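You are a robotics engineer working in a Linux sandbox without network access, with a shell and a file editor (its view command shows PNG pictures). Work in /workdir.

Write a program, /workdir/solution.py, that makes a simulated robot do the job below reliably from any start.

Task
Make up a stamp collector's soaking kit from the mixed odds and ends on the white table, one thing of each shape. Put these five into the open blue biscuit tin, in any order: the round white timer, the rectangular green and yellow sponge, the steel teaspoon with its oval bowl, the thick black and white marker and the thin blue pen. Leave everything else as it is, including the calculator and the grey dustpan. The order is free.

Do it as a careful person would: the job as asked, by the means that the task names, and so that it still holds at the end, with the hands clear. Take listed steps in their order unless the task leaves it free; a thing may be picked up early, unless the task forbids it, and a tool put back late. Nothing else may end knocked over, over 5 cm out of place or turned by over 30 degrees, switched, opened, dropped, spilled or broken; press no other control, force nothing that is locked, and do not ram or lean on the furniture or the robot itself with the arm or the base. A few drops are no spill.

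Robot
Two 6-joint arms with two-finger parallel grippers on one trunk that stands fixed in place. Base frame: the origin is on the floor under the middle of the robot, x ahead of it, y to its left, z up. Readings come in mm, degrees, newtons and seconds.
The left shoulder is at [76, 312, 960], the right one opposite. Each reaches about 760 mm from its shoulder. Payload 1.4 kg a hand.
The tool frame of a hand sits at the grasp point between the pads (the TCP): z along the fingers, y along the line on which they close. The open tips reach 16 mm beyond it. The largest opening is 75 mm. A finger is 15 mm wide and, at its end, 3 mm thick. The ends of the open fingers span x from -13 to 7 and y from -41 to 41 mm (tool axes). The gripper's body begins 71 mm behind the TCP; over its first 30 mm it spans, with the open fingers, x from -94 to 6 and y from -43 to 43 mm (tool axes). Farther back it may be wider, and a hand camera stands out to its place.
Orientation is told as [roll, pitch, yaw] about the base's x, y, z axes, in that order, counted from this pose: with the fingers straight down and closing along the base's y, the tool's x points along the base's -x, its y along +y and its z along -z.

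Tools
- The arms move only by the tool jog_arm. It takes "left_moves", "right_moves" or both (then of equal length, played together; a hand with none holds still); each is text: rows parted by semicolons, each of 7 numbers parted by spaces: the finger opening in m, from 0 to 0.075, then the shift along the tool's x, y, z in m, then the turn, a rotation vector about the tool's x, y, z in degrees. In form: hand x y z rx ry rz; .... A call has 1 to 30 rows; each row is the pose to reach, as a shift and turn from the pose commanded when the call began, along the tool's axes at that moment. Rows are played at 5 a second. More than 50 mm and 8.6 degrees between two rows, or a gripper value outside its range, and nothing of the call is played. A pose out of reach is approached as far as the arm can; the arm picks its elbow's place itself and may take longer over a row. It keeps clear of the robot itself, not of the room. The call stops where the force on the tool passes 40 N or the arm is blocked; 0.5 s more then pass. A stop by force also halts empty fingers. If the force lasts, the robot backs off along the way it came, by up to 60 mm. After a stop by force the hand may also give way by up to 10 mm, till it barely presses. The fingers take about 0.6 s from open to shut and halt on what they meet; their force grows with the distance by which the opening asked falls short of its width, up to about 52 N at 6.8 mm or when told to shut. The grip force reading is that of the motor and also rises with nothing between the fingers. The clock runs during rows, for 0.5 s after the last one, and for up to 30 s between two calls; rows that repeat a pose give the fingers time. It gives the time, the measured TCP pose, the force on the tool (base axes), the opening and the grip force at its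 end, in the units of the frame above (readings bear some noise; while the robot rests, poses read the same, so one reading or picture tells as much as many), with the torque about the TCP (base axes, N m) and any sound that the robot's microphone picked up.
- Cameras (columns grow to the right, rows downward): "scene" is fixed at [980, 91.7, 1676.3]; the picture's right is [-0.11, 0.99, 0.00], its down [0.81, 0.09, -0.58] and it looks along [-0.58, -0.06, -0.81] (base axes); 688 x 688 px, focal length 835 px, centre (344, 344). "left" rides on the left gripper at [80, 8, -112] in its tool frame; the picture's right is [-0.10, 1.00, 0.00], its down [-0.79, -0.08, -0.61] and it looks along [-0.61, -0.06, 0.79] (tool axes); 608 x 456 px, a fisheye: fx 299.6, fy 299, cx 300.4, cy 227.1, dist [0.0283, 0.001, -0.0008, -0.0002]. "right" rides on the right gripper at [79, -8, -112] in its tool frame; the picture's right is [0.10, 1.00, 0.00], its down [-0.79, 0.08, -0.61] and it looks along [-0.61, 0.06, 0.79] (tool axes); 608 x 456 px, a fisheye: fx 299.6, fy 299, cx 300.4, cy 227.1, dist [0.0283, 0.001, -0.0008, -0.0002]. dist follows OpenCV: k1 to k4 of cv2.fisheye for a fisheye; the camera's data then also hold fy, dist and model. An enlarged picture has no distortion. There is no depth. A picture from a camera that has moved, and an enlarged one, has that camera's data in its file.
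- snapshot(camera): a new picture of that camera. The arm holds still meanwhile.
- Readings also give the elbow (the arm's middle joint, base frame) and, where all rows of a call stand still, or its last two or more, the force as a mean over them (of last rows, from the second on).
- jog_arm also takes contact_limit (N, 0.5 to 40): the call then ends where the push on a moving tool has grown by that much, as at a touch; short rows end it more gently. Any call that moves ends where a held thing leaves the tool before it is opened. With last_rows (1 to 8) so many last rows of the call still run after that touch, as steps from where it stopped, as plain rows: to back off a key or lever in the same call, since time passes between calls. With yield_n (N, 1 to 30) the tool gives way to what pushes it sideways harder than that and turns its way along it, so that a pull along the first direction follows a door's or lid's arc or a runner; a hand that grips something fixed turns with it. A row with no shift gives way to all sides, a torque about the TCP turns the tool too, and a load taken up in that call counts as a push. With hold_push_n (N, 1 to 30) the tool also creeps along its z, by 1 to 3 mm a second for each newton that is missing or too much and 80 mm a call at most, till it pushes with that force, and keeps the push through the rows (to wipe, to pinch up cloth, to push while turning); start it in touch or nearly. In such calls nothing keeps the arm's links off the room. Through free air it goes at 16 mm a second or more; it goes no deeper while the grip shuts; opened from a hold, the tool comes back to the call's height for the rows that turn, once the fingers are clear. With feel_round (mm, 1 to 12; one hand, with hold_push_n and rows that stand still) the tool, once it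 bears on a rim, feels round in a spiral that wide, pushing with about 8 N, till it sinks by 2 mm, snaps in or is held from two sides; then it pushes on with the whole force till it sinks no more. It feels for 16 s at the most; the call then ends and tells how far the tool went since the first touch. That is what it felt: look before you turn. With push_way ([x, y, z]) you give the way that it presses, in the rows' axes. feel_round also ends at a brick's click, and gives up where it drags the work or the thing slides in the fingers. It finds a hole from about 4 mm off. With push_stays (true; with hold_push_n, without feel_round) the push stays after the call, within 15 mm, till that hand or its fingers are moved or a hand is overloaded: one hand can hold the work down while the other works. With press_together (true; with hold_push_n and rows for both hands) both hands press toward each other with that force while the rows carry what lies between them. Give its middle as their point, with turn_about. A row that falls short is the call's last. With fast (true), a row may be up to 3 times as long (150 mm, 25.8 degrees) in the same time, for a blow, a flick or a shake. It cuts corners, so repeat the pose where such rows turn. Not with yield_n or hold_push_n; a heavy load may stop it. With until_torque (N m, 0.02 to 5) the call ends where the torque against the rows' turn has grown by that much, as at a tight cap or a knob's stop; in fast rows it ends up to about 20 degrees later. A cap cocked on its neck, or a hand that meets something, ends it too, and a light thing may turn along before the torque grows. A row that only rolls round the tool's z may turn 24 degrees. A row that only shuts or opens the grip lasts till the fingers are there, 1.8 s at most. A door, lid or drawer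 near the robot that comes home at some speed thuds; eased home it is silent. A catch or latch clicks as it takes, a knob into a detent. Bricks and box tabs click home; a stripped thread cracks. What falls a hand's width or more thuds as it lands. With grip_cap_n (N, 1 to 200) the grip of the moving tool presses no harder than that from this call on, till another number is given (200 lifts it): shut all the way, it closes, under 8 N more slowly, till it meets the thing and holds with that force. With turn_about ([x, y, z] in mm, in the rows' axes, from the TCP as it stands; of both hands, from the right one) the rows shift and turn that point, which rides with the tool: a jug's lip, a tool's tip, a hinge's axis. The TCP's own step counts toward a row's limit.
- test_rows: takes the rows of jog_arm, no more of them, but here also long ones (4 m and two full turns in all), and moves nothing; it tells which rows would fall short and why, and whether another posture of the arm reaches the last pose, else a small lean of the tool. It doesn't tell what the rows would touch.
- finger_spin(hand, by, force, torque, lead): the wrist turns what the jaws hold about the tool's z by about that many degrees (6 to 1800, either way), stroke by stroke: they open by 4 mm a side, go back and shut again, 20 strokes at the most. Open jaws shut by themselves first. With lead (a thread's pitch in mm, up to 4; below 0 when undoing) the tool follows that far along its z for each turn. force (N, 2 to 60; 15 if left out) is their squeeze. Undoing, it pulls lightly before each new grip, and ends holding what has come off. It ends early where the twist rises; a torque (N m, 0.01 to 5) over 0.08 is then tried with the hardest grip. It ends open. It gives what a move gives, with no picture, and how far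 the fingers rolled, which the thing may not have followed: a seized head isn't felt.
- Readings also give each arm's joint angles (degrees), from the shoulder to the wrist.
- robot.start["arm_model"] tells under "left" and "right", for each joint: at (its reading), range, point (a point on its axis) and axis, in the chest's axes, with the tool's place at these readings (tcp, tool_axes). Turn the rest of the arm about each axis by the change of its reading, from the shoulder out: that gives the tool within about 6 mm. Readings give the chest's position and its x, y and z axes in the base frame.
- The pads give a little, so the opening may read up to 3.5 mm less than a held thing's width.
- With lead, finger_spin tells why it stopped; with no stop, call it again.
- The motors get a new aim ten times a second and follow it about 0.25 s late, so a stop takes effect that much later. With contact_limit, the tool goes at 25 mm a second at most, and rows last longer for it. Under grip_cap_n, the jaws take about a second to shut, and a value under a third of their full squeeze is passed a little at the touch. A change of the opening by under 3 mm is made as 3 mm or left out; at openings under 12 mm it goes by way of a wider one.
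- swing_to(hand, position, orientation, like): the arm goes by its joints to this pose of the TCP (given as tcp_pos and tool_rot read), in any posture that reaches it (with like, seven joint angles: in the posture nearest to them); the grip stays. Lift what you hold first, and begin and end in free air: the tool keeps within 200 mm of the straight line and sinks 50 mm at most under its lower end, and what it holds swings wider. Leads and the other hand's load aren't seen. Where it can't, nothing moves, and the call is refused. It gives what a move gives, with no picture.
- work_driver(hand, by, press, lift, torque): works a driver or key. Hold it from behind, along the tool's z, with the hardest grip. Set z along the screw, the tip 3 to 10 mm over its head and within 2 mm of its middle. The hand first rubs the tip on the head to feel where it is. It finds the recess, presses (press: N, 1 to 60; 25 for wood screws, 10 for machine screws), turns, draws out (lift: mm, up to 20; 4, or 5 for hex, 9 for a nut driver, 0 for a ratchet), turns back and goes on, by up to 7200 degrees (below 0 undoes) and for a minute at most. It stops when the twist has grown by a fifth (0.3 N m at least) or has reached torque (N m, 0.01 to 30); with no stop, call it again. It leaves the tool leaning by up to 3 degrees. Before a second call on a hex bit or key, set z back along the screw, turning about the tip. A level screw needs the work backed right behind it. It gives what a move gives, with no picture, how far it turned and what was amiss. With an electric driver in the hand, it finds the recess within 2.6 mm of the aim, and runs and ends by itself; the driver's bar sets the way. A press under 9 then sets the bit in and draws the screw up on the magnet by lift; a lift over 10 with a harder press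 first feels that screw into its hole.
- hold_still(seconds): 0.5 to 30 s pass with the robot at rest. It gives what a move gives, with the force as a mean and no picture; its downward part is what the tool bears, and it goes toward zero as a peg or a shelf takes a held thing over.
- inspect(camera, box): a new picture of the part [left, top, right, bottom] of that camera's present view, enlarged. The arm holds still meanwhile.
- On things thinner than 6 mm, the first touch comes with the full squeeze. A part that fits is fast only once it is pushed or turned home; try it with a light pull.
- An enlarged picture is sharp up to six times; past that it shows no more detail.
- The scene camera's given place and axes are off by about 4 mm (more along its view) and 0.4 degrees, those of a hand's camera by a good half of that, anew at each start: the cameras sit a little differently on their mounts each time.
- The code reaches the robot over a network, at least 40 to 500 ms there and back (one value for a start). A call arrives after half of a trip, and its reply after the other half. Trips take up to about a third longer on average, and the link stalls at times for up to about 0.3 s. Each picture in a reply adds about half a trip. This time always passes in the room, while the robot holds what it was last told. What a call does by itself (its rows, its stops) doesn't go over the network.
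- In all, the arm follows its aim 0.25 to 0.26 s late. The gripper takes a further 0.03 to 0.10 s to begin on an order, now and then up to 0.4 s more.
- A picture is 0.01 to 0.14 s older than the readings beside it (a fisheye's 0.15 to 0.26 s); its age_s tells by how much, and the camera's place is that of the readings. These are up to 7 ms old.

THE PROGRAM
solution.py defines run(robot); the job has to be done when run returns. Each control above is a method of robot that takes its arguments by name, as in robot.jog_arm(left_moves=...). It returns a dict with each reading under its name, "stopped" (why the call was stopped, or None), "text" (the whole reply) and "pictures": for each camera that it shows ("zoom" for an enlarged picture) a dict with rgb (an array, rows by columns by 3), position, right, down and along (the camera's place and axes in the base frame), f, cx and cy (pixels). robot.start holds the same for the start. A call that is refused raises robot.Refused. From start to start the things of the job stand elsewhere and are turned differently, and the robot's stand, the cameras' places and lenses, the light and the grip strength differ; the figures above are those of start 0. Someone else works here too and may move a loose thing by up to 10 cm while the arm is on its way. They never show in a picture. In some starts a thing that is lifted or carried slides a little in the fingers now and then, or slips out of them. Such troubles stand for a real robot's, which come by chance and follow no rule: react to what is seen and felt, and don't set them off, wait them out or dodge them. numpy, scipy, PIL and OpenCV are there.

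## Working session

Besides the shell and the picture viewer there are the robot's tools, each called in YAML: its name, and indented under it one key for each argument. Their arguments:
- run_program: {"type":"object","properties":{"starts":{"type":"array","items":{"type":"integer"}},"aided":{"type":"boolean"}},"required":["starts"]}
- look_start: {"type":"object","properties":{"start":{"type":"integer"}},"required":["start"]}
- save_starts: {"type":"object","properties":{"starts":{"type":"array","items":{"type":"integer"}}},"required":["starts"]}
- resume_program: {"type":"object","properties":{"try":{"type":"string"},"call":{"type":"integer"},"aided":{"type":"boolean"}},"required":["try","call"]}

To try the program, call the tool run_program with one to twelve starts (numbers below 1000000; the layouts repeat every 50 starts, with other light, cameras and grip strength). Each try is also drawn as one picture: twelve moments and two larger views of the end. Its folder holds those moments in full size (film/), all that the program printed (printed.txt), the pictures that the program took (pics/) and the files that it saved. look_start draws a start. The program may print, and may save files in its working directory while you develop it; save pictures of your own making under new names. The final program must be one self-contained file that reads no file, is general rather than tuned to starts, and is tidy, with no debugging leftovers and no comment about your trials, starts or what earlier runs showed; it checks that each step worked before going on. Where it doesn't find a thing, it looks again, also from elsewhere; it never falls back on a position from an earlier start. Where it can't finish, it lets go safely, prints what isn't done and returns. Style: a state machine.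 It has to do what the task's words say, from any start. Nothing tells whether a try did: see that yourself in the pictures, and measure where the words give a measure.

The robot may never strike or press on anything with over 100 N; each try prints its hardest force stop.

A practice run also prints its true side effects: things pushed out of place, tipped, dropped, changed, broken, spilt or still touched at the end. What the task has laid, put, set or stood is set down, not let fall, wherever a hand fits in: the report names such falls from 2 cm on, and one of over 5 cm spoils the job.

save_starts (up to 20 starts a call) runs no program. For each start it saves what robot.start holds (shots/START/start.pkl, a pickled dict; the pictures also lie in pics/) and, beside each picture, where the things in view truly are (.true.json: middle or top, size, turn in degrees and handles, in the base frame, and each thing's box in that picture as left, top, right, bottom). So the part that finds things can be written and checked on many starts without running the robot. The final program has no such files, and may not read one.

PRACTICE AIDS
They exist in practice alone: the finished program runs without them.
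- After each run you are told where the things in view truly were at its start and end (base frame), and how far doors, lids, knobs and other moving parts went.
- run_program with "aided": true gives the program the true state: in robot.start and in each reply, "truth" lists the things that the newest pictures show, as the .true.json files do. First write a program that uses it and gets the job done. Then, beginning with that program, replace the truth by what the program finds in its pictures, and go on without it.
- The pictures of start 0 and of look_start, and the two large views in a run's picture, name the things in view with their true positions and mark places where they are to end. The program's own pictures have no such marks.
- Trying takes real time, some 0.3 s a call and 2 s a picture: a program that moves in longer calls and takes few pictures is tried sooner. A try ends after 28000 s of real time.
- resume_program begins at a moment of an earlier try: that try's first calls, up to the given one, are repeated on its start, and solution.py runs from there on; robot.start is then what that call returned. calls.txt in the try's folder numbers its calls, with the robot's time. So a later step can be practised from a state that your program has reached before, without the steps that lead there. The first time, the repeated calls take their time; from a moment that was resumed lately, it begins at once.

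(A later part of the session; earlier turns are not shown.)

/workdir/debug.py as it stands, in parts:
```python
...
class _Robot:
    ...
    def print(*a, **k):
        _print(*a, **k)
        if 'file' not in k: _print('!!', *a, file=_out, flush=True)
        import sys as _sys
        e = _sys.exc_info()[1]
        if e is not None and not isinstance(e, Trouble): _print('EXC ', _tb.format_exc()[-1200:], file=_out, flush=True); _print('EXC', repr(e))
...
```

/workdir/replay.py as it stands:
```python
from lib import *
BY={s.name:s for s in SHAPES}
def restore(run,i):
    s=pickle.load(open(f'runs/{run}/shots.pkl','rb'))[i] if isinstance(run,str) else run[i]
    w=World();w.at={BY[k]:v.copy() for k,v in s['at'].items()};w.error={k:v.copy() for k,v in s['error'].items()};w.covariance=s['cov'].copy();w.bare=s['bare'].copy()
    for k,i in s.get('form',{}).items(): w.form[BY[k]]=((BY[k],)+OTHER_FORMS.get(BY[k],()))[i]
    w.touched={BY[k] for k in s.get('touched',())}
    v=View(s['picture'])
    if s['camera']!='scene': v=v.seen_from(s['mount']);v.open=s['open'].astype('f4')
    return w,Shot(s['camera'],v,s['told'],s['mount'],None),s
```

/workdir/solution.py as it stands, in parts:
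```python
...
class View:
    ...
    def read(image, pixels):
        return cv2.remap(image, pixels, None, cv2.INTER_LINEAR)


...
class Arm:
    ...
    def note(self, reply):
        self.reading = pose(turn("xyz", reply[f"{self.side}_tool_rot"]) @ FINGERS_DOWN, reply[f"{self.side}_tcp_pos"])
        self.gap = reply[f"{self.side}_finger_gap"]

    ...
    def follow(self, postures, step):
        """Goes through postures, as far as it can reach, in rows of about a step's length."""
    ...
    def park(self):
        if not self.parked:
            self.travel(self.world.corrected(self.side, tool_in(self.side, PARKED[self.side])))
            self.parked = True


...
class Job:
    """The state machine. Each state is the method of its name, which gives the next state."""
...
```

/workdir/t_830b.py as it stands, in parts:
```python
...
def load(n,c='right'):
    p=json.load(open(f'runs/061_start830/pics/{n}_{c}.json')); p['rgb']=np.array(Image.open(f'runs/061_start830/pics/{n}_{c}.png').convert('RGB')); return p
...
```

```bash
cd /workdir && cp final_057.py solution.py && cat >> solution.py <<'EOF'


def run(robot):
    job = Job(robot); arm = job.arm
    def grey(r): return cv2.cvtColor(r["pictures"]["right"]["rgb"], cv2.COLOR_RGB2GRAY)
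    def where(r): return np.array(r["pictures"]["right"]["position"], float)
    def flow(a, b):
        p = cv2.goodFeaturesToTrack(b[:190], 60, 0.05, 8)
        q, ok, _ = cv2.calcOpticalFlowPyrLK(b, a, p, None, winSize=(25, 25), maxLevel=4)
        return float(np.percentile(np.linalg.norm(q - p, axis=2)[ok > 0], 60))
    spots = [(15, 480, 170, 35), (-3, 380, 110, 38), (30, 400, 170, 25), (5, 330, 120, 25)]
    for wait in (0, 0.5, 0, 0.5):
        out = []
        for s in spots:
            arm.follow(np.array([[*s, 0.0, 0.0]]), 38.0)
            end = (arm.reading @ arm.told_mount)[:3, 3]
            if wait: robot.hold_still(seconds=wait)
            a = robot.snapshot(camera="right")
            arm.note(robot.hold_still(seconds=1.5))
            b = robot.snapshot(camera="right")
            out.append("%.1f px (age %.2f; crept %.1f, %.1f mm)" % (flow(grey(a), grey(b)), a["pictures"]["right"].get("age_s", -1), np.linalg.norm(where(a) - end), np.linalg.norm(where(b) - where(a))))
        print("wait", wait, *out, sep=" | ")
    arm.park()
EOF
python3 -c "import ast;ast.parse(open('solution.py').read())"; grep -n "position" src/*.py | head
```

```text
src/a_geom.py:26:def pose(rotation, position):
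src/a_geom.py:28:    out = np.zeros(np.broadcast_shapes(np.shape(rotation)[:-2], np.shape(position)[:-1]) + (4, 4))
src/a_geom.py:29:    out[..., :3, :3], out[..., :3, 3], out[..., 3, 3] = rotation, position, 1.0
src/c_vision.py:19:        self.camera = pose(u @ vt, picture["position"])
src/e_world.py:139:        position = sighting.pose[:3, 3]
src/e_world.py:141:            shift = (position - self.at[TIN][:3, 3]) * [1, 1, 0]
src/e_world.py:144:        if thing in KIT and self.in_tin(position):
src/e_world.py:147:            height = self.floor(position) if thing in KIT else TABLE
src/e_world.py:148:            level = flat_pose(*position[:2], height, yaw_of(sighting.pose))
src/f_plan.py:113:    position = np.multiply.outer(offset, (1.0, 0, 0)) - rotation @ PAD
```

run_program:
  starts: [830,755,815,840]
  aided: true

```text
start 830: the program ran to its end; ended at 92 s after 73 calls; force stops 0; side effects: none; picture: runs/065_start830/film.png
truly, at the start (base frame, mm): kitchen timer middle [604.0, 230.0, 771.0], turned -90.0 degrees; biscuit tin top [648.0, -115.0, 754.0], turned -97.0 degrees; sponge middle [587.0, 125.0, 770.0]; marker pen middle [664.0, 170.0, 763.0], turned -90.0 degrees; teaspoon middle [449.0, -68.0, 757.0], turned 114.0 degrees; pen middle [512.0, -315.0, 755.0], turned 5.0 degrees; biscuit tin middle [648.0, -115.0, 792.0], turned -97.0 degrees
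truly, at the end (base frame, mm): kitchen timer middle [604.0, 230.0, 771.0], turned -90.0 degrees; sponge middle [587.0, 125.0, 770.0]; marker pen middle [664.0, 170.0, 763.0], turned -90.0 degrees; teaspoon middle [449.0, -68.0, 757.0], turned 114.0 degrees; pen middle [512.0, -315.0, 755.0], turned 5.0 degrees
truly, parts that move: dial turns from 0 (shut) to 355 (open) degrees: 0 at the start, 0 to 0 on the way, 0 at the end
wait | 0 | 0.2 px (age 0.21; crept 0.5, 0.0 mm) | 0.2 px (age 0.22; crept 0.6, 0.1 mm) | 0.1 px (age 0.20; crept 0.2, 0.1 mm) | 0.2 px (age 0.20; crept 0.8, 0.1 mm)
wait | 0.5 | 0.2 px (age 0.19; crept 0.4, 0.1 mm) | 0.3 px (age 0.19; crept 0.5, 0.4 mm) | 0.2 px (age 0.22; crept 0.3, 0.1 mm) | 0.1 px (age 0.19; crept 0.5, 0.1 mm)
wait | 0 | 0.2 px (age 0.20; crept 0.5, 0.0 mm) | 0.8 px (age 0.20; crept 0.6, 0.3 mm) | 0.2 px (age 0.21; crept 0.8, 0.2 mm) | 0.1 px (age 0.22; crept 0.7, 0.1 mm)
wait | 0.5 | 0.2 px (age 0.21; crept 0.9, 0.2 mm) | 0.1 px (age 0.19; crept 0.6, 0.1 mm) | 0.1 px (age 0.20; crept 0.7, 0.3 mm) | 0.1 px (age 0.21; crept 1.0, 0.1 mm)

start 755: the program ran to its end; ended at 97 s after 73 calls; force stops 0; side effects: none; picture: runs/065_start755/film.png
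truly, at the start (base frame, mm): kitchen timer middle [590.0, 186.0, 771.0], turned -90.0 degrees; biscuit tin top [683.0, -128.0, 754.0], turned 94.0 degrees; sponge middle [573.0, 81.0, 770.0]; marker pen middle [650.0, 126.0, 763.0], turned -90.0 degrees; teaspoon middle [463.0, -66.0, 757.0], turned 7.0 degrees; pen middle [528.0, -442.0, 755.0], turned 101.0 degrees
truly, at the end (base frame, mm): kitchen timer middle [590.0, 186.0, 771.0], turned -90.0 degrees; biscuit tin top [683.0, -128.0, 754.0], turned 94.0 degrees; sponge middle [573.0, 81.0, 770.0]; marker pen middle [650.0, 126.0, 763.0], turned -90.0 degrees; teaspoon middle [463.0, -66.0, 757.0], turned 7.0 degrees; pen middle [528.0, -442.0, 755.0], turned 101.0 degrees
truly, parts that move: dial turns from 0 (shut) to 355 (open) degrees: 0 at the start, 0 to 0 on the way, 0 at the end
wait | 0 | 0.1 px (age 0.21; crept 0.8, 0.1 mm) | 0.3 px (age 0.19; crept 0.2, 0.1 mm) | 0.2 px (age 0.21; crept 1.0, 0.2 mm) | 0.2 px (age 0.20; crept 0.4, 0.1 mm)
wait | 0.5 | 0.5 px (age 0.19; crept 1.8, 0.1 mm) | 0.1 px (age 0.19; crept 0.3, 0.1 mm) | 0.7 px (age 0.20; crept 0.6, 0.0 mm) | 0.1 px (age 0.19; crept 0.8, 0.1 mm)
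wait | 0 | 0.5 px (age 0.20; crept 0.9, 0.5 mm) | 0.4 px (age 0.21; crept 0.7, 0.1 mm) | 0.2 px (age 0.19; crept 0.4, 0.1 mm) | 0.7 px (age 0.21; crept 0.4, 0.2 mm)
wait | 0.5 | 0.5 px (age 0.20; crept 0.7, 0.1 mm) | 0.4 px (age 0.19; crept 0.4, 0.1 mm) | 0.7 px (age 0.19; crept 0.3, 0.1 mm) | 0.9 px (age 0.19; crept 0.5, 0.1 mm)

start 815: the program ran to its end; ended at 77 s after 73 calls; force stops 0; side effects: none; picture: runs/065_start815/film.png
truly, at the start (base frame, mm): kitchen timer middle [512.0, 180.0, 771.0], turned -90.0 degrees; biscuit tin top [591.0, -186.0, 754.0], turned -84.0 degrees; sponge middle [495.0, 75.0, 770.0]; marker pen middle [572.0, 120.0, 763.0], turned -90.0 degrees; teaspoon middle [387.0, -96.0, 757.0], turned -96.0 degrees; pen middle [450.0, -460.0, 755.0], turned -35.0 degrees; biscuit tin middle [591.0, -186.0, 792.0], turned -84.0 degrees; dial middle [512.0, 180.0, 802.0], turned to 0.0 degrees (shut 0.0, open 355.0)
truly, at the end (base frame, mm): kitchen timer middle [512.0, 180.0, 771.0], turned -90.0 degrees; biscuit tin top [591.0, -186.0, 754.0], turned -84.0 degrees; sponge middle [495.0, 75.0, 770.0]; marker pen middle [572.0, 120.0, 763.0], turned -90.0 degrees; teaspoon middle [387.0, -96.0, 757.0], turned -96.0 degrees; pen middle [450.0, -460.0, 755.0], turned -35.0 degrees; dial middle [512.0, 180.0, 802.0], turned to 0.0 degrees (shut 0.0, open 355.0)
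truly, parts that move: dial turns from 0 (shut) to 355 (open) degrees: 0 at the start, 0 to 0 on the way, 0 at the end
wait | 0 | 0.4 px (age 0.17; crept 0.6, 0.2 mm) | 1.3 px (age 0.20; crept 1.0, 0.1 mm) | 1.0 px (age 0.19; crept 0.6, 0.1 mm) | 0.4 px (age 0.20; crept 0.7, 0.1 mm)
wait | 0.5 | 0.2 px (age 0.19; crept 0.2, 0.0 mm) | 0.3 px (age 0.18; crept 1.0, 0.2 mm) | 0.6 px (age 0.19; crept 0.7, 0.2 mm) | 0.1 px (age 0.19; crept 0.6, 0.1 mm)
wait | 0 | 0.8 px (age 0.20; crept 0.4, 0.0 mm) | 0.8 px (age 0.19; crept 0.3, 1.5 mm) | 0.6 px (age 0.19; crept 0.6, 0.1 mm) | 0.5 px (age 0.19; crept 0.6, 0.1 mm)
wait | 0.5 | 0.2 px (age 0.19; crept 0.6, 0.0 mm) | 0.4 px (age 0.21; crept 0.5, 0.1 mm) | 0.3 px (age 0.18; crept 0.5, 0.1 mm) | 0.1 px (age 0.18; crept 0.6, 0.1 mm)

start 840: the program ran to its end; ended at 108 s after 73 calls; force stops 0; side effects: none; picture: runs/065_start840/film.png
truly, at the start (base frame, mm): kitchen timer middle [554.0, 180.0, 771.0], turned -90.0 degrees; biscuit tin top [590.0, -141.0, 754.0], turned -8.0 degrees; sponge middle [537.0, 75.0, 770.0]; marker pen middle [614.0, 120.0, 763.0], turned -90.0 degrees; teaspoon middle [366.0, -27.0, 757.0], turned 114.0 degrees; pen middle [401.0, -247.0, 755.0], turned 106.0 degrees; biscuit tin middle [590.0, -141.0, 792.0], turned -8.0 degrees
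truly, at the end (base frame, mm): kitchen timer middle [554.0, 180.0, 771.0], turned -90.0 degrees; biscuit tin top [590.0, -141.0, 754.0], turned -8.0 degrees; sponge middle [537.0, 75.0, 770.0]; marker pen middle [614.0, 120.0, 763.0], turned -90.0 degrees; teaspoon middle [366.0, -27.0, 757.0], turned 114.0 degrees; pen middle [401.0, -247.0, 755.0], turned 106.0 degrees; funnel middle [677.0, -370.0, 856.0], turned -90.0 degrees
truly, parts that move: dial turns from 0 (shut) to 355 (open) degrees: 0 at the start, 0 to 0 on the way, 0 at the end
wait | 0 | 0.3 px (age 0.24; crept 0.2, 0.1 mm) | 0.3 px (age 0.25; crept 0.3, 0.1 mm) | 0.9 px (age 0.23; crept 0.6, 0.2 mm) | 0.3 px (age 0.24; crept 0.2, 0.1 mm)
wait | 0.5 | 0.3 px (age 0.25; crept 0.2, 0.2 mm) | 0.3 px (age 0.24; crept 1.6, 0.2 mm) | 0.3 px (age 0.23; crept 0.7, 0.1 mm) | 5.0 px (age 0.23; crept 0.2, 0.1 mm)
wait | 0 | 0.3 px (age 0.25; crept 0.5, 0.2 mm) | 0.1 px (age 0.23; crept 0.7, 0.1 mm) | 0.4 px (age 0.25; crept 0.4, 0.1 mm) | 0.2 px (age 0.26; crept 0.6, 0.1 mm)
wait | 0.5 | 0.4 px (age 0.26; crept 0.6, 0.1 mm) | 0.2 px (age 0.26; crept 1.3, 0.1 mm) | 0.1 px (age 0.25; crept 0.7, 0.1 mm) | 0.2 px (age 0.23; crept 0.4, 0.1 mm)
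```

```bash
cd /workdir && cp final_057.py solution.py; ls -d runs/*start830; for d in runs/*start830; do echo $d; ls $d | head -8 | tr '\n' ' '; echo; done; cat t_830.py; echo ------; cat t_830b.py; echo ------; cat t_830c.py
```

```text
runs/061_start830
runs/062_start830
runs/063_start830
runs/064_start830
runs/065_start830
runs/061_start830
calls.txt film film.png pics printed.txt solution.py 
runs/062_start830
calls.txt film film.png pics printed.txt solution.py 
runs/063_start830
calls.txt film film.png hang116.jpg hang127.jpg hang166.jpg look000.jpg look001.jpg 
runs/064_start830
calls.txt film film.png pics printed.txt solution.py 
runs/065_start830
calls.txt film film.png pics printed.txt solution.py 
from replay import *
from PIL import Image
import sys
S=pickle.load(open('runs/063_start830/shots.pkl','rb'))
s=S[9]; told_mount=inverse(s['told'])@View(s['picture']).camera; mount=s['mount']
def load(n,c='right'):
    p=json.load(open(f'runs/061_start830/pics/{n}_{c}.json')); p['rgb']=np.array(Image.open(f'runs/061_start830/pics/{n}_{c}.png').convert('RGB')); return p
def shot(n,gap):
    v=View(load(n)); told=v.camera@inverse(told_mount); v=v.seen_from(mount)
    for b in hand_bodies(gap): v.block(b)
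    return Shot('right',v,told,mount,None)
import lib
fits=[]; fit0=lib.fit
def fit(view,shape,guess,spread):
    r=fit0(view,shape,guess,spread); fits.append((shape.name,guess[:3,3].round(),round(yaw_of(guess)),'->',r.pose[:3,3].round(),round(yaw_of(r.pose)),round(r.match,2),round(r.shown,2),round(r.merit,2))); return r
lib.fit=fit
w=World()
w.observe(scene_shot(load('000','scene')),[t for t in SHAPES if t is not SPOON])
last=None; ims=[]
for n,gap,want,inside,extra in (('000',75,[SPOON],[],0),('003',75,[FUNNEL],[],0),('006',75,[SPOON],[],0),('014',34,[SPOON],[],0),('027',5,[],[],50),('031',5,[TIN],[],100),('053',75,[],[SPOON],200),('056',75,[PEN],[],100),('058',75,[PEN],[],0),('065',34,[PEN],[],0)):
    sh=shot(n,gap)
    if last is not None: w.loosen('right',ERROR_PER_ROW*np.sqrt((np.linalg.norm((sh.told-last)[:3,3])+extra+separation(sh.told,last)[1]*5)/30))
    last=sh.told
    if n=='027': w.take_away(SPOON)
    if n=='053': w.put(SPOON,flat_pose(666,-158,754,-166),JUST_LAID)
    if n=='056': w.loosen(PAN,JOSTLED)
    fits.clear()
    seen=w.observe(sh,want,inside)
    print(n,[t.name for t in seen],'pen',w.at[PEN][:3,3],round(yaw_of(w.at[PEN])),'tin',w.at[TIN][:2,3],'err',w.error['right'])
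    if n>='056':
        for f in fits:
            if f[0] in('pen','biscuit tin','sponge'): print('    ',*f)
        im=sh.view.picture['rgb'].copy(); vv=w.view_of(sh)
        for t in (PEN,TIN,SPONGE): draw(im,vv,t,w.at[t],(0,255,0))
        ims.append(im)
Image.fromarray(np.hstack(ims)).save('pics/m.png')
------
from replay import *
from PIL import Image
from scipy.optimize import minimize
S=pickle.load(open('runs/063_start830/shots.pkl','rb'))
w,_,s=restore(S,10); told_mount=inverse(s['told'])@View(s['picture']).camera; mount=s['mount']
def load(n,c='right'):
    p=json.load(open(f'runs/061_start830/pics/{n}_{c}.json')); p['rgb']=np.array(Image.open(f'runs/061_start830/pics/{n}_{c}.png').convert('RGB')); return p
ims=[]
for n in ('056','058'):
    v=View(load(n)); told=v.camera@inverse(told_mount); v=v.seen_from(mount)
    for b in hand_bodies(75): v.block(b)
    tool=w.corrected('right',told); res=[]
    for d in grid(range(-20,61,8),range(-16,17,8),range(-8,57,8)):
        vv=v.seen_from(shifted(tool,d)@mount); sc=0
        for t in (TIN,PEN):
            for o in outlines(t,w.at[t],vv.eye,6.0):
                g,st,seen=edges(vv,o,7.0); sc+=(st*seen*np.exp(-(g/5)**2)).mean()
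        res.append((sc,d))
    res.sort(key=lambda r:-r[0]); print(n,load(n)['age_s'],[(round(a,2),b) for a,b in res[:3]], 'at zero', [round(a,2) for a,b in res if not abs(b-[4,0,0]).any()])
    im=v.picture['rgb'].copy()
    for d,col in ((np.zeros(3),(255,0,0)),(res[0][1],(0,255,0))):
        vv=v.seen_from(shifted(tool,d)@mount)
        for t in (TIN,PEN): draw(im,vv,t,w.at[t],col)
    ims.append(im)
Image.fromarray(np.hstack(ims)).save('pics/m.png')
------
from replay import *
from PIL import Image
import lib
S=pickle.load(open('runs/063_start830/shots.pkl','rb'))
s=S[10]; told_mount=inverse(s['told'])@View(s['picture']).camera; mount=s['mount']
def load(n,c='right'):
    p=json.load(open(f'runs/061_start830/pics/{n}_{c}.json')); p['rgb']=np.array(Image.open(f'runs/061_start830/pics/{n}_{c}.png').convert('RGB')); return p
def shot(n,gap):
    v=View(load(n)); told=v.camera@inverse(told_mount); v=v.seen_from(mount)
    for b in hand_bodies(gap): v.block(b)
    sh=Shot('right',v,told,mount,None)
    return sh._replace(take=lambda *a: sh)
fits=[]; fit0=lib.fit
def fit(view,shape,guess,spread):
    r=fit0(view,shape,guess,spread); fits.append((shape.name,round(r.pose[0,3]),round(yaw_of(r.pose)),round(r.match,2),round(r.shown,2))); return r
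lib.fit=fit
for dx in (-70,-60,-50,-40,-30,-20,20,40,60):
    w,_,_=restore(S,10); w.put(PEN,shifted(w.at[PEN],[dx,dx*.08,0]),np.array([1,1,1,3,3,1.]))
    out=[]
    for n,g in (('058',75),('065',34)):
        w.loosen('right',ERROR_PER_ROW*1.5); fits.clear(); seen=w.observe(shot(n,g),[PEN])
        out.append((n,PEN in seen,round(w.at[PEN][0,3]),round(yaw_of(w.at[PEN])),max((f[3:] for f in fits if f[0]=='pen'))))
    print(dx,*out)
```

```bash
cd /workdir && sed -n 48,72p runs/061_start830/calls.txt | cut -c1-700; for n in 053 056 058 065; do python3 -c "
import json;p=json.load(open('runs/061_start830/pics/${n}_right.json'));print('$n',{k:v for k,v in p.items() if k in('position','along','age_s')})"; done; python3 t_830b.py
```

```text
48 78.6 s jog_arm
49 79.6 s jog_arm
50 80.5 s jog_arm
51 81.5 s jog_arm
52 82.5 s jog_arm
53 82.7 s snapshot
54 84.1 s jog_arm
55 85.0 s jog_arm
56 86.0 s jog_arm
57 87.0 s jog_arm
58 87.9 s jog_arm
59 88.8 s jog_arm
60 91.0 s jog_arm
61 92.2 s jog_arm
62 93.2 s jog_arm
63 93.5 s snapshot
64 95.4 s jog_arm
65 98.6 s jog_arm
66 99.9 s jog_arm
67 100.2 s snapshot
68 101.8 s jog_arm
69 103.1 s jog_arm
70 104.7 s jog_arm
71 106.4 s jog_arm
72 107.5 s jog_arm
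053 {'position': [532.2, -196.0, 945.7], 'along': [0.9262, 0.2599, -0.2731], 'age_s': 0.206}
056 {'position': [390.7, -332.6, 857.2], 'along': [0.9564, 0.1419, -0.2552], 'age_s': 0.209}
058 {'position': [315.9, -346.6, 853.8], 'along': [0.9654, 0.1525, -0.2114], 'age_s': 0.204}
065 {'position': [322.1, -346.2, 839.6], 'along': [0.9727, 0.1498, -0.1771], 'age_s': 0.215}
056 0.209 [(np.float64(2.22), array([28.,  0., 16.])), (np.float64(2.17), array([20.,  0., 24.])), (np.float64(1.91), array([36.,  0., 16.]))] at zero [np.float64(0.47)]
058 0.204 [(np.float64(2.18), array([-4.,  0.,  0.])), (np.float64(1.93), array([-20.,   0.,   8.])), (np.float64(1.84), array([4., 0., 0.]))] at zero [np.float64(1.84)]
```

View /workdir/pics/m.png

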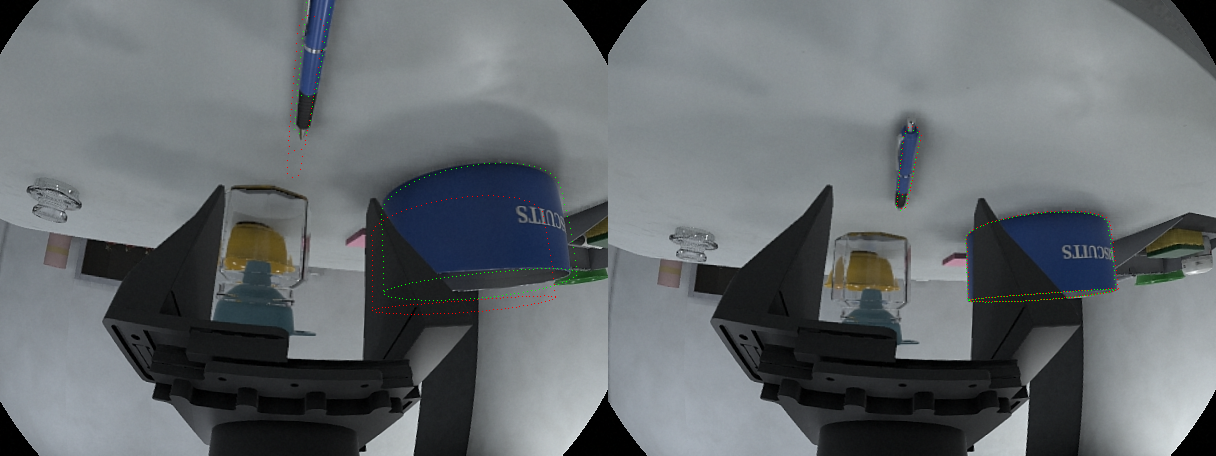

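```bash
cd /workdir && ls runs/061_start830/pics | grep png | tr '\n' ' '; echo; grep -n "snapshot\|inspect" runs/061_start830/calls.txt | tr '\n' ';'; echo; head -3 runs/061_start830/calls.txt; cat runs/061_start830/printed.txt; grep -n "" runs/063_start830/out.txt | sed -n 25,60p | cut -c1-330
```

```text
000_left.png 000_right.png 000_scene.png 003_right.png 006_right.png 014_right.png 027_right.png 031_right.png 053_right.png 056_right.png 058_right.png 065_right.png 077_right.png 082_right.png 094_right.png 098_left.png 102_left.png 104_left.png 106_left.png 118_left.png 123_left.png 140_left.png 143_left.png 147_right.png 153_right.png 164_right.png 168_right.png 180_right.png 183_right.png 188_left.png 200_left.png 207_left.png 210_left.png 214_left.png 229_left.png 234_left.png 250_left.png 255_right.png 262_right.png 274_right.png 277_right.png 294_right.png 299_left.png 302_left.png 314_left.png 318_left.png 334_left.png 338_right.png 346_right.png 357_right.png 359_right.png 371_right.png 374_right.png 377_scene.png 
2:2 8.2 s snapshot;4:4 19.4 s snapshot;11:11 26.7 s snapshot;22:22 39.2 s snapshot;25:25 45.7 s snapshot;43:43 67.0 s snapshot;45:45 74.3 s snapshot;47:47 76.6 s snapshot;53:53 82.7 s snapshot;63:63 93.5 s snapshot;67:67 100.2 s snapshot;77:77 113.9 s snapshot;80:80 124.0 s snapshot;83:83 126.7 s snapshot;85:85 128.2 s snapshot;87:87 130.0 s snapshot;97:97 141.9 s snapshot;101:101 149.9 s snapshot;116:116 166.8 s snapshot;119:119 169.4 s snapshot;122:122 185.7 s snapshot;128:128 191.3 s snapshot;137:137 202.1 s snapshot;141:141 208.9 s snapshot;152:152 221.6 s snapshot;155:155 224.2 s snapshot;159:159 236.7 s snapshot;170:170 248.4 s snapshot;176:176 256.5 s snapshot;179:179 262.2 s snapshot;183:183 266.6 s snapshot;197:197 282.3 s snapshot;201:201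 289.9 s snapshot;216:216 307.0 s snapshot;220:220 323.1 s snapshot;227:227 330.5 s snapshot;238:238 343.1 s snapshot;241:241 348.1 s snapshot;257:257 367.3 s snapshot;261:261 377.9 s snapshot;264:264 380.5 s snapshot;275:275 393.8 s snapshot;279:279 399.8 s snapshot;294:294 416.9 s snapshot;298:298 430.1 s snapshot;305:305 436.6 s snapshot;316:316 449.2 s snapshot;318:318 452.5 s snapshot;329:329 465.3 s snapshot;332:332 469.6 s snapshot;334:334 486.3 s snapshot;
1 8.0 s jog_arm
2 8.2 s snapshot
3 19.1 s jog_arm
set_down, pen: the right arm was stopped: stopped in row 2 (right hand): the held thing left the tool; the commanded pose is now the measured one
aim, marker: it isn't seen as it was from above
All five things are in the tin.
25:   fingers 0.0 -> 5.1 force 31.6 moved [-2.5 -2.1 -0.6]
26:[18] LIFT teaspoon
27:   held [-0.   1.   0.9 -0.3  0.7  0.2] match 0.88 shown 0.49 n 9 gap 5.1
28:   look#6 right +bisc0.85/0.9 +pen0.93/0.5 err [ -1.5   4.6   0.3  -5.8 -10.4  -2.5] TRUE tin [648.0, -115.0, 792.0]
29:[21] CARRY teaspoon
30:   travel miss [-0.3  0.6 -0.1 -2.2 -0.8 -4.4] goal post [ 16. 545.  76.  40.  -6.   4.] slack 16 now [ 16. 546.  80.  40.  -6.   4.] J [16.2, 58.7, 0.0, 45.3, 35.5, 95.8, -4.4]
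31:   held [-0.1 -0.1 -0.  -0.2  0.1  1. ] match 0.79 shown 0.47 n 9 gap 5.1
32:   look#7 right +bisc0.82/0.6 +spon0.76/0.5 +mark0.86/0.8 +dust0.66/0.6 err [ -1.6   4.8  -0.3  -8.7  -3.5 -12. ] TRUE tin [648.0, -115.0, 792.0]
33:   place cost 1.5 fall 1 [  2. -42.   0.] xyz [ 655. -160.  772.] post [35. -7.  6.] slack 32
34:[24] SET_DOWN teaspoon
35:   lower 1/0 16/16 16/16 17/16 12/16 16/16 10/10 6/5 5/4 2/4 0/4 2/4 -> left -1.2 lat(tool) [-2.7 -0.4  2. ] rot [ 0.1 -0.9  0.1] F [3.2, 1.1, 2.3] at [ 658. -160.  771.]
36:   fingers 18 -> 18.3 force 0.2 moved [ 1.2 -1.   0.5]
37:[37] VERIFY teaspoon
38:   fingers 75.0 -> 74.4 force 0.0 moved [ 0.  -0.1 -0.8]
39:   look#8 right +bisc0.74/0.8 +spon0.77/0.5 +time0.92/0.3 +mark0.83/0.9 +dust0.64/0.6 +teas0.93/0.8 err [ -1.6   4.9  -0.2  -9.2  -4.9 -12.9] TRUE tin [647.0, -114.0, 792.0]
40:[41] CHOOSE teaspoon
41:   grip pen right cost 0.4 TIN xyz [ 502. -318.  766.] post [34.  4.  6.] slack 166 bank 0 open 34 standoff 0
42:[41] APPROACH pen
43:   travel miss [-0.1 -0.9 -0.   0.   0.9 -5.6] goal post [ -3. 382.  18.  39.   6.   6.] slack 166 now [ -3. 384.  24.  38.   6.   6.] J [-3.5, 26.7, 0.0, 114.5, 1.0, 84.1, -5.7]
44:   look#9 right +bisc0.88/0.6 +spon0.54/0.6 -mark0.31/0.4 +pen0.97/1.0 err [ -1.2   4.2  -0.8  -7.8  -1.  -11.7] TRUE tin [647.0, -114.0, 792.0]
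45:[43] AIM pen
46:   lower 3/12 9/10 8/7 4/4 4/4 2/2 -> left 0.0 lat(tool) [-0.8 -0.5  0.5] rot [ 0.1 -0.4  0.2] F [1.7, -0.7, 2.1] at [ 502. -319.  785.]
47:   look#10 right +bisc0.93/0.7 +spon0.63/0.6 -mark0.13/0.4 +pen0.94/1.0 err [ -1.1   4.6  -0.5  -6.3   1.3 -11.3] TRUE tin [647.0, -114.0, 792.0]
48:[50] GRIP pen
49:   lower 8/8 5/5 4/4 3/4 0/4 0/4 -> left -0.8 lat(tool) [-0.4  0.1  0.3] rot [-0.  -0.2 -0.1] F [-7.1, 0.1, 7.0] at [ 501. -317.  766.]
50:   fingers 0.0 -> 9.0 force 33.7 moved [ 2.  -1.5  0.1]
51:[57] LIFT pen
52:   held [ 0.1  1.1  0.2  0.9 -0.1  0.2] match 0.91 shown 0.57 n 9 gap 8.7
53:   look#11 right +bisc0.86/0.9 +spon0.55/0.6 -mark0.31/0.4 err [ -1.2   4.4  -0.4  -6.1   0.6 -12.2] TRUE tin [647.0, -114.0, 792.0]
54:[60] CARRY pen
55:   travel miss [ 0.1  0.6 -0.  -2.8 -0.2 -6.9] goal post [ 15. 542.  87.  40.   2.   1.] slack 16 now [ 15. 543.  93.  40.   2.   1.] J [15.3, 57.9, 0.0, 43.8, 38.2, 87.9, -1.3]
56:   held [ 0.1  1.3  0.1 -0.  -0.1 -0.3] match 0.86 shown 0.54 n 9 gap 8.7
57:   look#12 right +bisc0.86/0.5 +spon0.81/0.8 +time0.91/0.5 +mark0.90/0.9 +dust0.70/0.6 +teas0.94/0.8 err [ -1.6   4.8  -0.4 -10.9  -4.5 -12.8] TRUE tin [647.0, -114.0, 792.0]
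58:   place cost 1.2 fall 0 [ -2. -14.   0.] xyz [ 639. -134.  771.] post [36.  1.  1.] slack 42
59:[63] SET_DOWN pen
60:   lower 22/0 9/16 5/16 12/16 13/16 19/16 12/13 8/9 4/5 3/4 6/4 1/4 0/4 -> left -1.0 lat(tool) [-1.4  0.9  1. ] rot [-0.  -0.2 -0.1] F [3.1, 0.0, 0.8] at [ 641. -132.  770.]
```

```bash
cd /workdir && sed -n 41,48p runs/061_start830/calls.txt; cat > solution.py <<'EOF'
import numpy as np
def run(robot):
    s = robot.start
    print("end of jog", s.get("time_s"), s.get("right_tcp_pos"), s.get("right_tool_rot"), s.get("right_joint angles"), s.get("stopped"))
    print(s["text"][:900])
    a = robot.snapshot(camera="right")["pictures"]["right"]
    print("pic a", a["position"], a["along"], a["age_s"])
    for i in range(3):
        r = robot.hold_still(seconds=0.5)
        print("held", r["time_s"], r["right_tcp_pos"], r["right_tool_rot"], r["right_joint angles"])
        b = robot.snapshot(camera="right")["pictures"]["right"]
        print("pic", b["position"], b["along"], b["age_s"])
EOF
```

```text
41 65.2 s jog_arm
42 66.7 s jog_arm
43 67.0 s snapshot
44 74.1 s jog_arm
45 74.3 s snapshot
46 76.3 s jog_arm
47 76.6 s snapshot
48 78.6 s jog_arm
```

resume_program:
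  try: "061_start830"
  call: 44

```text
start 830: the program ran to its end; ended at 79 s after 7 calls; force stops 0; side effects: none; picture: runs/066_start830/film.png
truly, at the start (base frame, mm): kitchen timer middle [604.0, 230.0, 771.0], turned -90.0 degrees; biscuit tin top [648.0, -115.0, 754.0], turned -97.0 degrees; sponge middle [587.0, 125.0, 770.0]; marker pen middle [664.0, 170.0, 763.0], turned -90.0 degrees; teaspoon middle [449.0, -68.0, 757.0], turned 114.0 degrees; pen middle [512.0, -315.0, 755.0], turned 5.0 degrees; biscuit tin middle [648.0, -115.0, 792.0], turned -97.0 degrees
truly, at the end (base frame, mm): kitchen timer middle [604.0, 230.0, 771.0], turned -90.0 degrees; biscuit tin top [651.0, -111.0, 754.0], turned -96.0 degrees; sponge middle [587.0, 125.0, 770.0]; marker pen middle [664.0, 170.0, 763.0], turned -90.0 degrees; teaspoon middle [668.0, -158.0, 761.0], turned -166.0 degrees; pen middle [512.0, -315.0, 755.0], turned 5.0 degrees; glass jar middle [727.0, -324.0, 806.0], turned -95.0 degrees; funnel middle [727.0, -320.0, 856.0], turned -90.0 degrees; biscuit tin middle [651.0, -111.0, 792.0], turned -96.0 degrees; bowl middle [852.0, -335.0, 779.0], turned -90.0 degrees; sticky notes middle [820.0, -150.0, 755.0], turned -90.0 degrees; glass stopper middle [752.0, -613.0, 772.0], turned -90.0 degrees
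truly, parts that move: dial turns from 0 (shut) to 355 (open) degrees: 0 at the start, 0 to 0 on the way, 0 at the end
end of jog 74.1 [519.9, -313.4, 816.9] [0.2, -37.4, 4.9] [-2.8, 29.7, 0.0, 111.9, 1.2, 85.1, -6.1] None
time_s: 74.1
left_tcp_pos: [262.3, 468.0, 1025.1]
left_tool_rot: [0.9, 0.0, -0.1]
left_force: [-0.9, 0.0, 0.3]
left_wrist_torque: [0.0, 0.02, 0.0]
left_finger_gap: 75.0
left_finger_force: 0.1
left_joint angles: [-33.9, 6.0, 0.0, 88.0, 85.5, 90.7, -34.0]
left_elbow: [98.9, 326.0, 1223.0]
right_tcp_pos: [519.9, -313.4, 816.9]
right_tool_rot: [0.2, -37.4, 4.9]
right_force: [7.8, -0.8, -2.5]
right_wrist_torque: [-0.07, 0.14, -0.01]
right_finger_gap: 74.7
right_finger_force: 0.0
right_joint angles: [-2.8, 29.7, 0.0, 111.9, 1.2, 85.1, -6.1]
right_elbow: [211.0, -306.9, 1188.8]
right joints allow a turn about the tool's z of: [120.0, -110.0]
chest position: [0.1, -0.0, 960.0]
chest axes: [[1.0, 0.0, 0.0], [0.0, 1.0, 0.0], [0.0, 0.0, 1.0]]
pic a [ 390.8 -332.8  857. ] [ 0.9564  0.1419 -0.2551] 0.209
held 75.7 [516.8, -313.3, 814.7] [0.5, -37.1, 4.7] [-2.9, 29.5, 0.0, 112.6, 1.0, 84.9, -6.1]
pic [ 386.8 -332.5  855.6] [ 0.9543  0.1442 -0.2621] 0.187
held 77.3 [516.7, -313.3, 814.7] [0.5, -37.1, 4.7] [-2.9, 29.5, 0.0, 112.6, 1.0, 84.9, -6.1]
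pic [ 386.7 -332.5  855.6] [ 0.9543  0.1442 -0.2621] 0.208
held 78.9 [516.7, -313.4, 814.7] [0.5, -37.1, 4.7] [-2.9, 29.5, 0.0, 112.7, 1.0, 84.9, -6.1]
pic [ 386.7 -332.5  855.6] [ 0.9543  0.1441 -0.2621] 0.186
```

```bash
cd /workdir && cp final_057.py solution.py; ls runs/066_start830/pics | grep png; python3 - <<'EOF'
from PIL import Image
import glob, numpy as np
fs=sorted(glob.glob('runs/066_start830/pics/*right.png'))[-4:]
print(fs)
Image.fromarray(np.hstack([np.array(Image.open(f).convert('RGB')) for f in fs[:3]])).save('pics/m.png')
EOF
```

```text
057_right.png
059_right.png
061_right.png
063_right.png
['runs/066_start830/pics/057_right.png', 'runs/066_start830/pics/059_right.png', 'runs/066_start830/pics/061_right.png', 'runs/066_start830/pics/063_right.png']
```

View /workdir/pics/m.png

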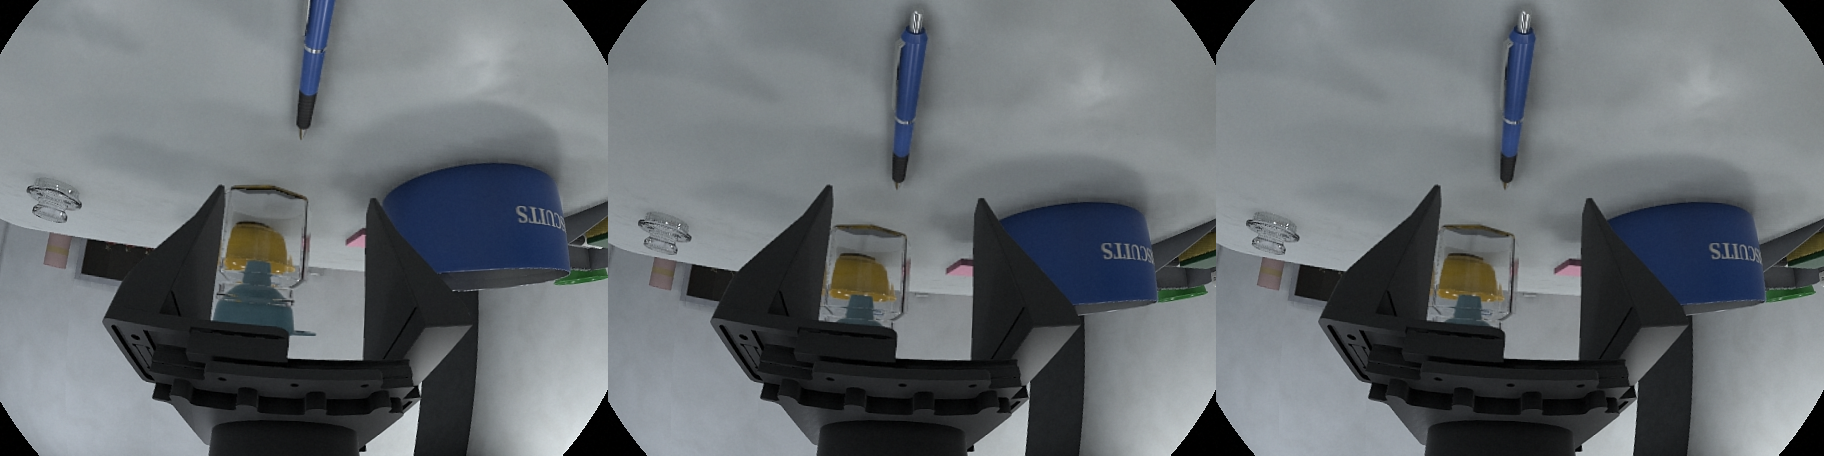

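```bash
cd /workdir && python3 - <<'EOF'
from PIL import Image
import glob, numpy as np
fs=sorted(glob.glob('runs/065_start840/pics/*right.png'))[1:]
a,b=[np.array(Image.open(f).convert('RGB')) for f in fs[14:16]]
print(fs[14:16])
d=np.clip(abs(a.astype(int)-b)*4,0,255).astype(np.uint8)
Image.fromarray(np.hstack([a,b,d])).save('pics/m.png')
EOF
cat runs/065_start840/calls.txt | sed -n 28,40p
```

```text
['runs/065_start840/pics/041_right.png', 'runs/065_start840/pics/044_right.png']
28 42.0 s hold_still
29 42.5 s snapshot
30 45.0 s hold_still
31 45.5 s snapshot
32 47.6 s jog_arm
33 49.0 s hold_still
34 49.4 s snapshot
35 52.0 s hold_still
36 52.4 s snapshot
37 54.7 s jog_arm
38 55.1 s snapshot
39 57.8 s hold_still
40 58.2 s snapshot
```

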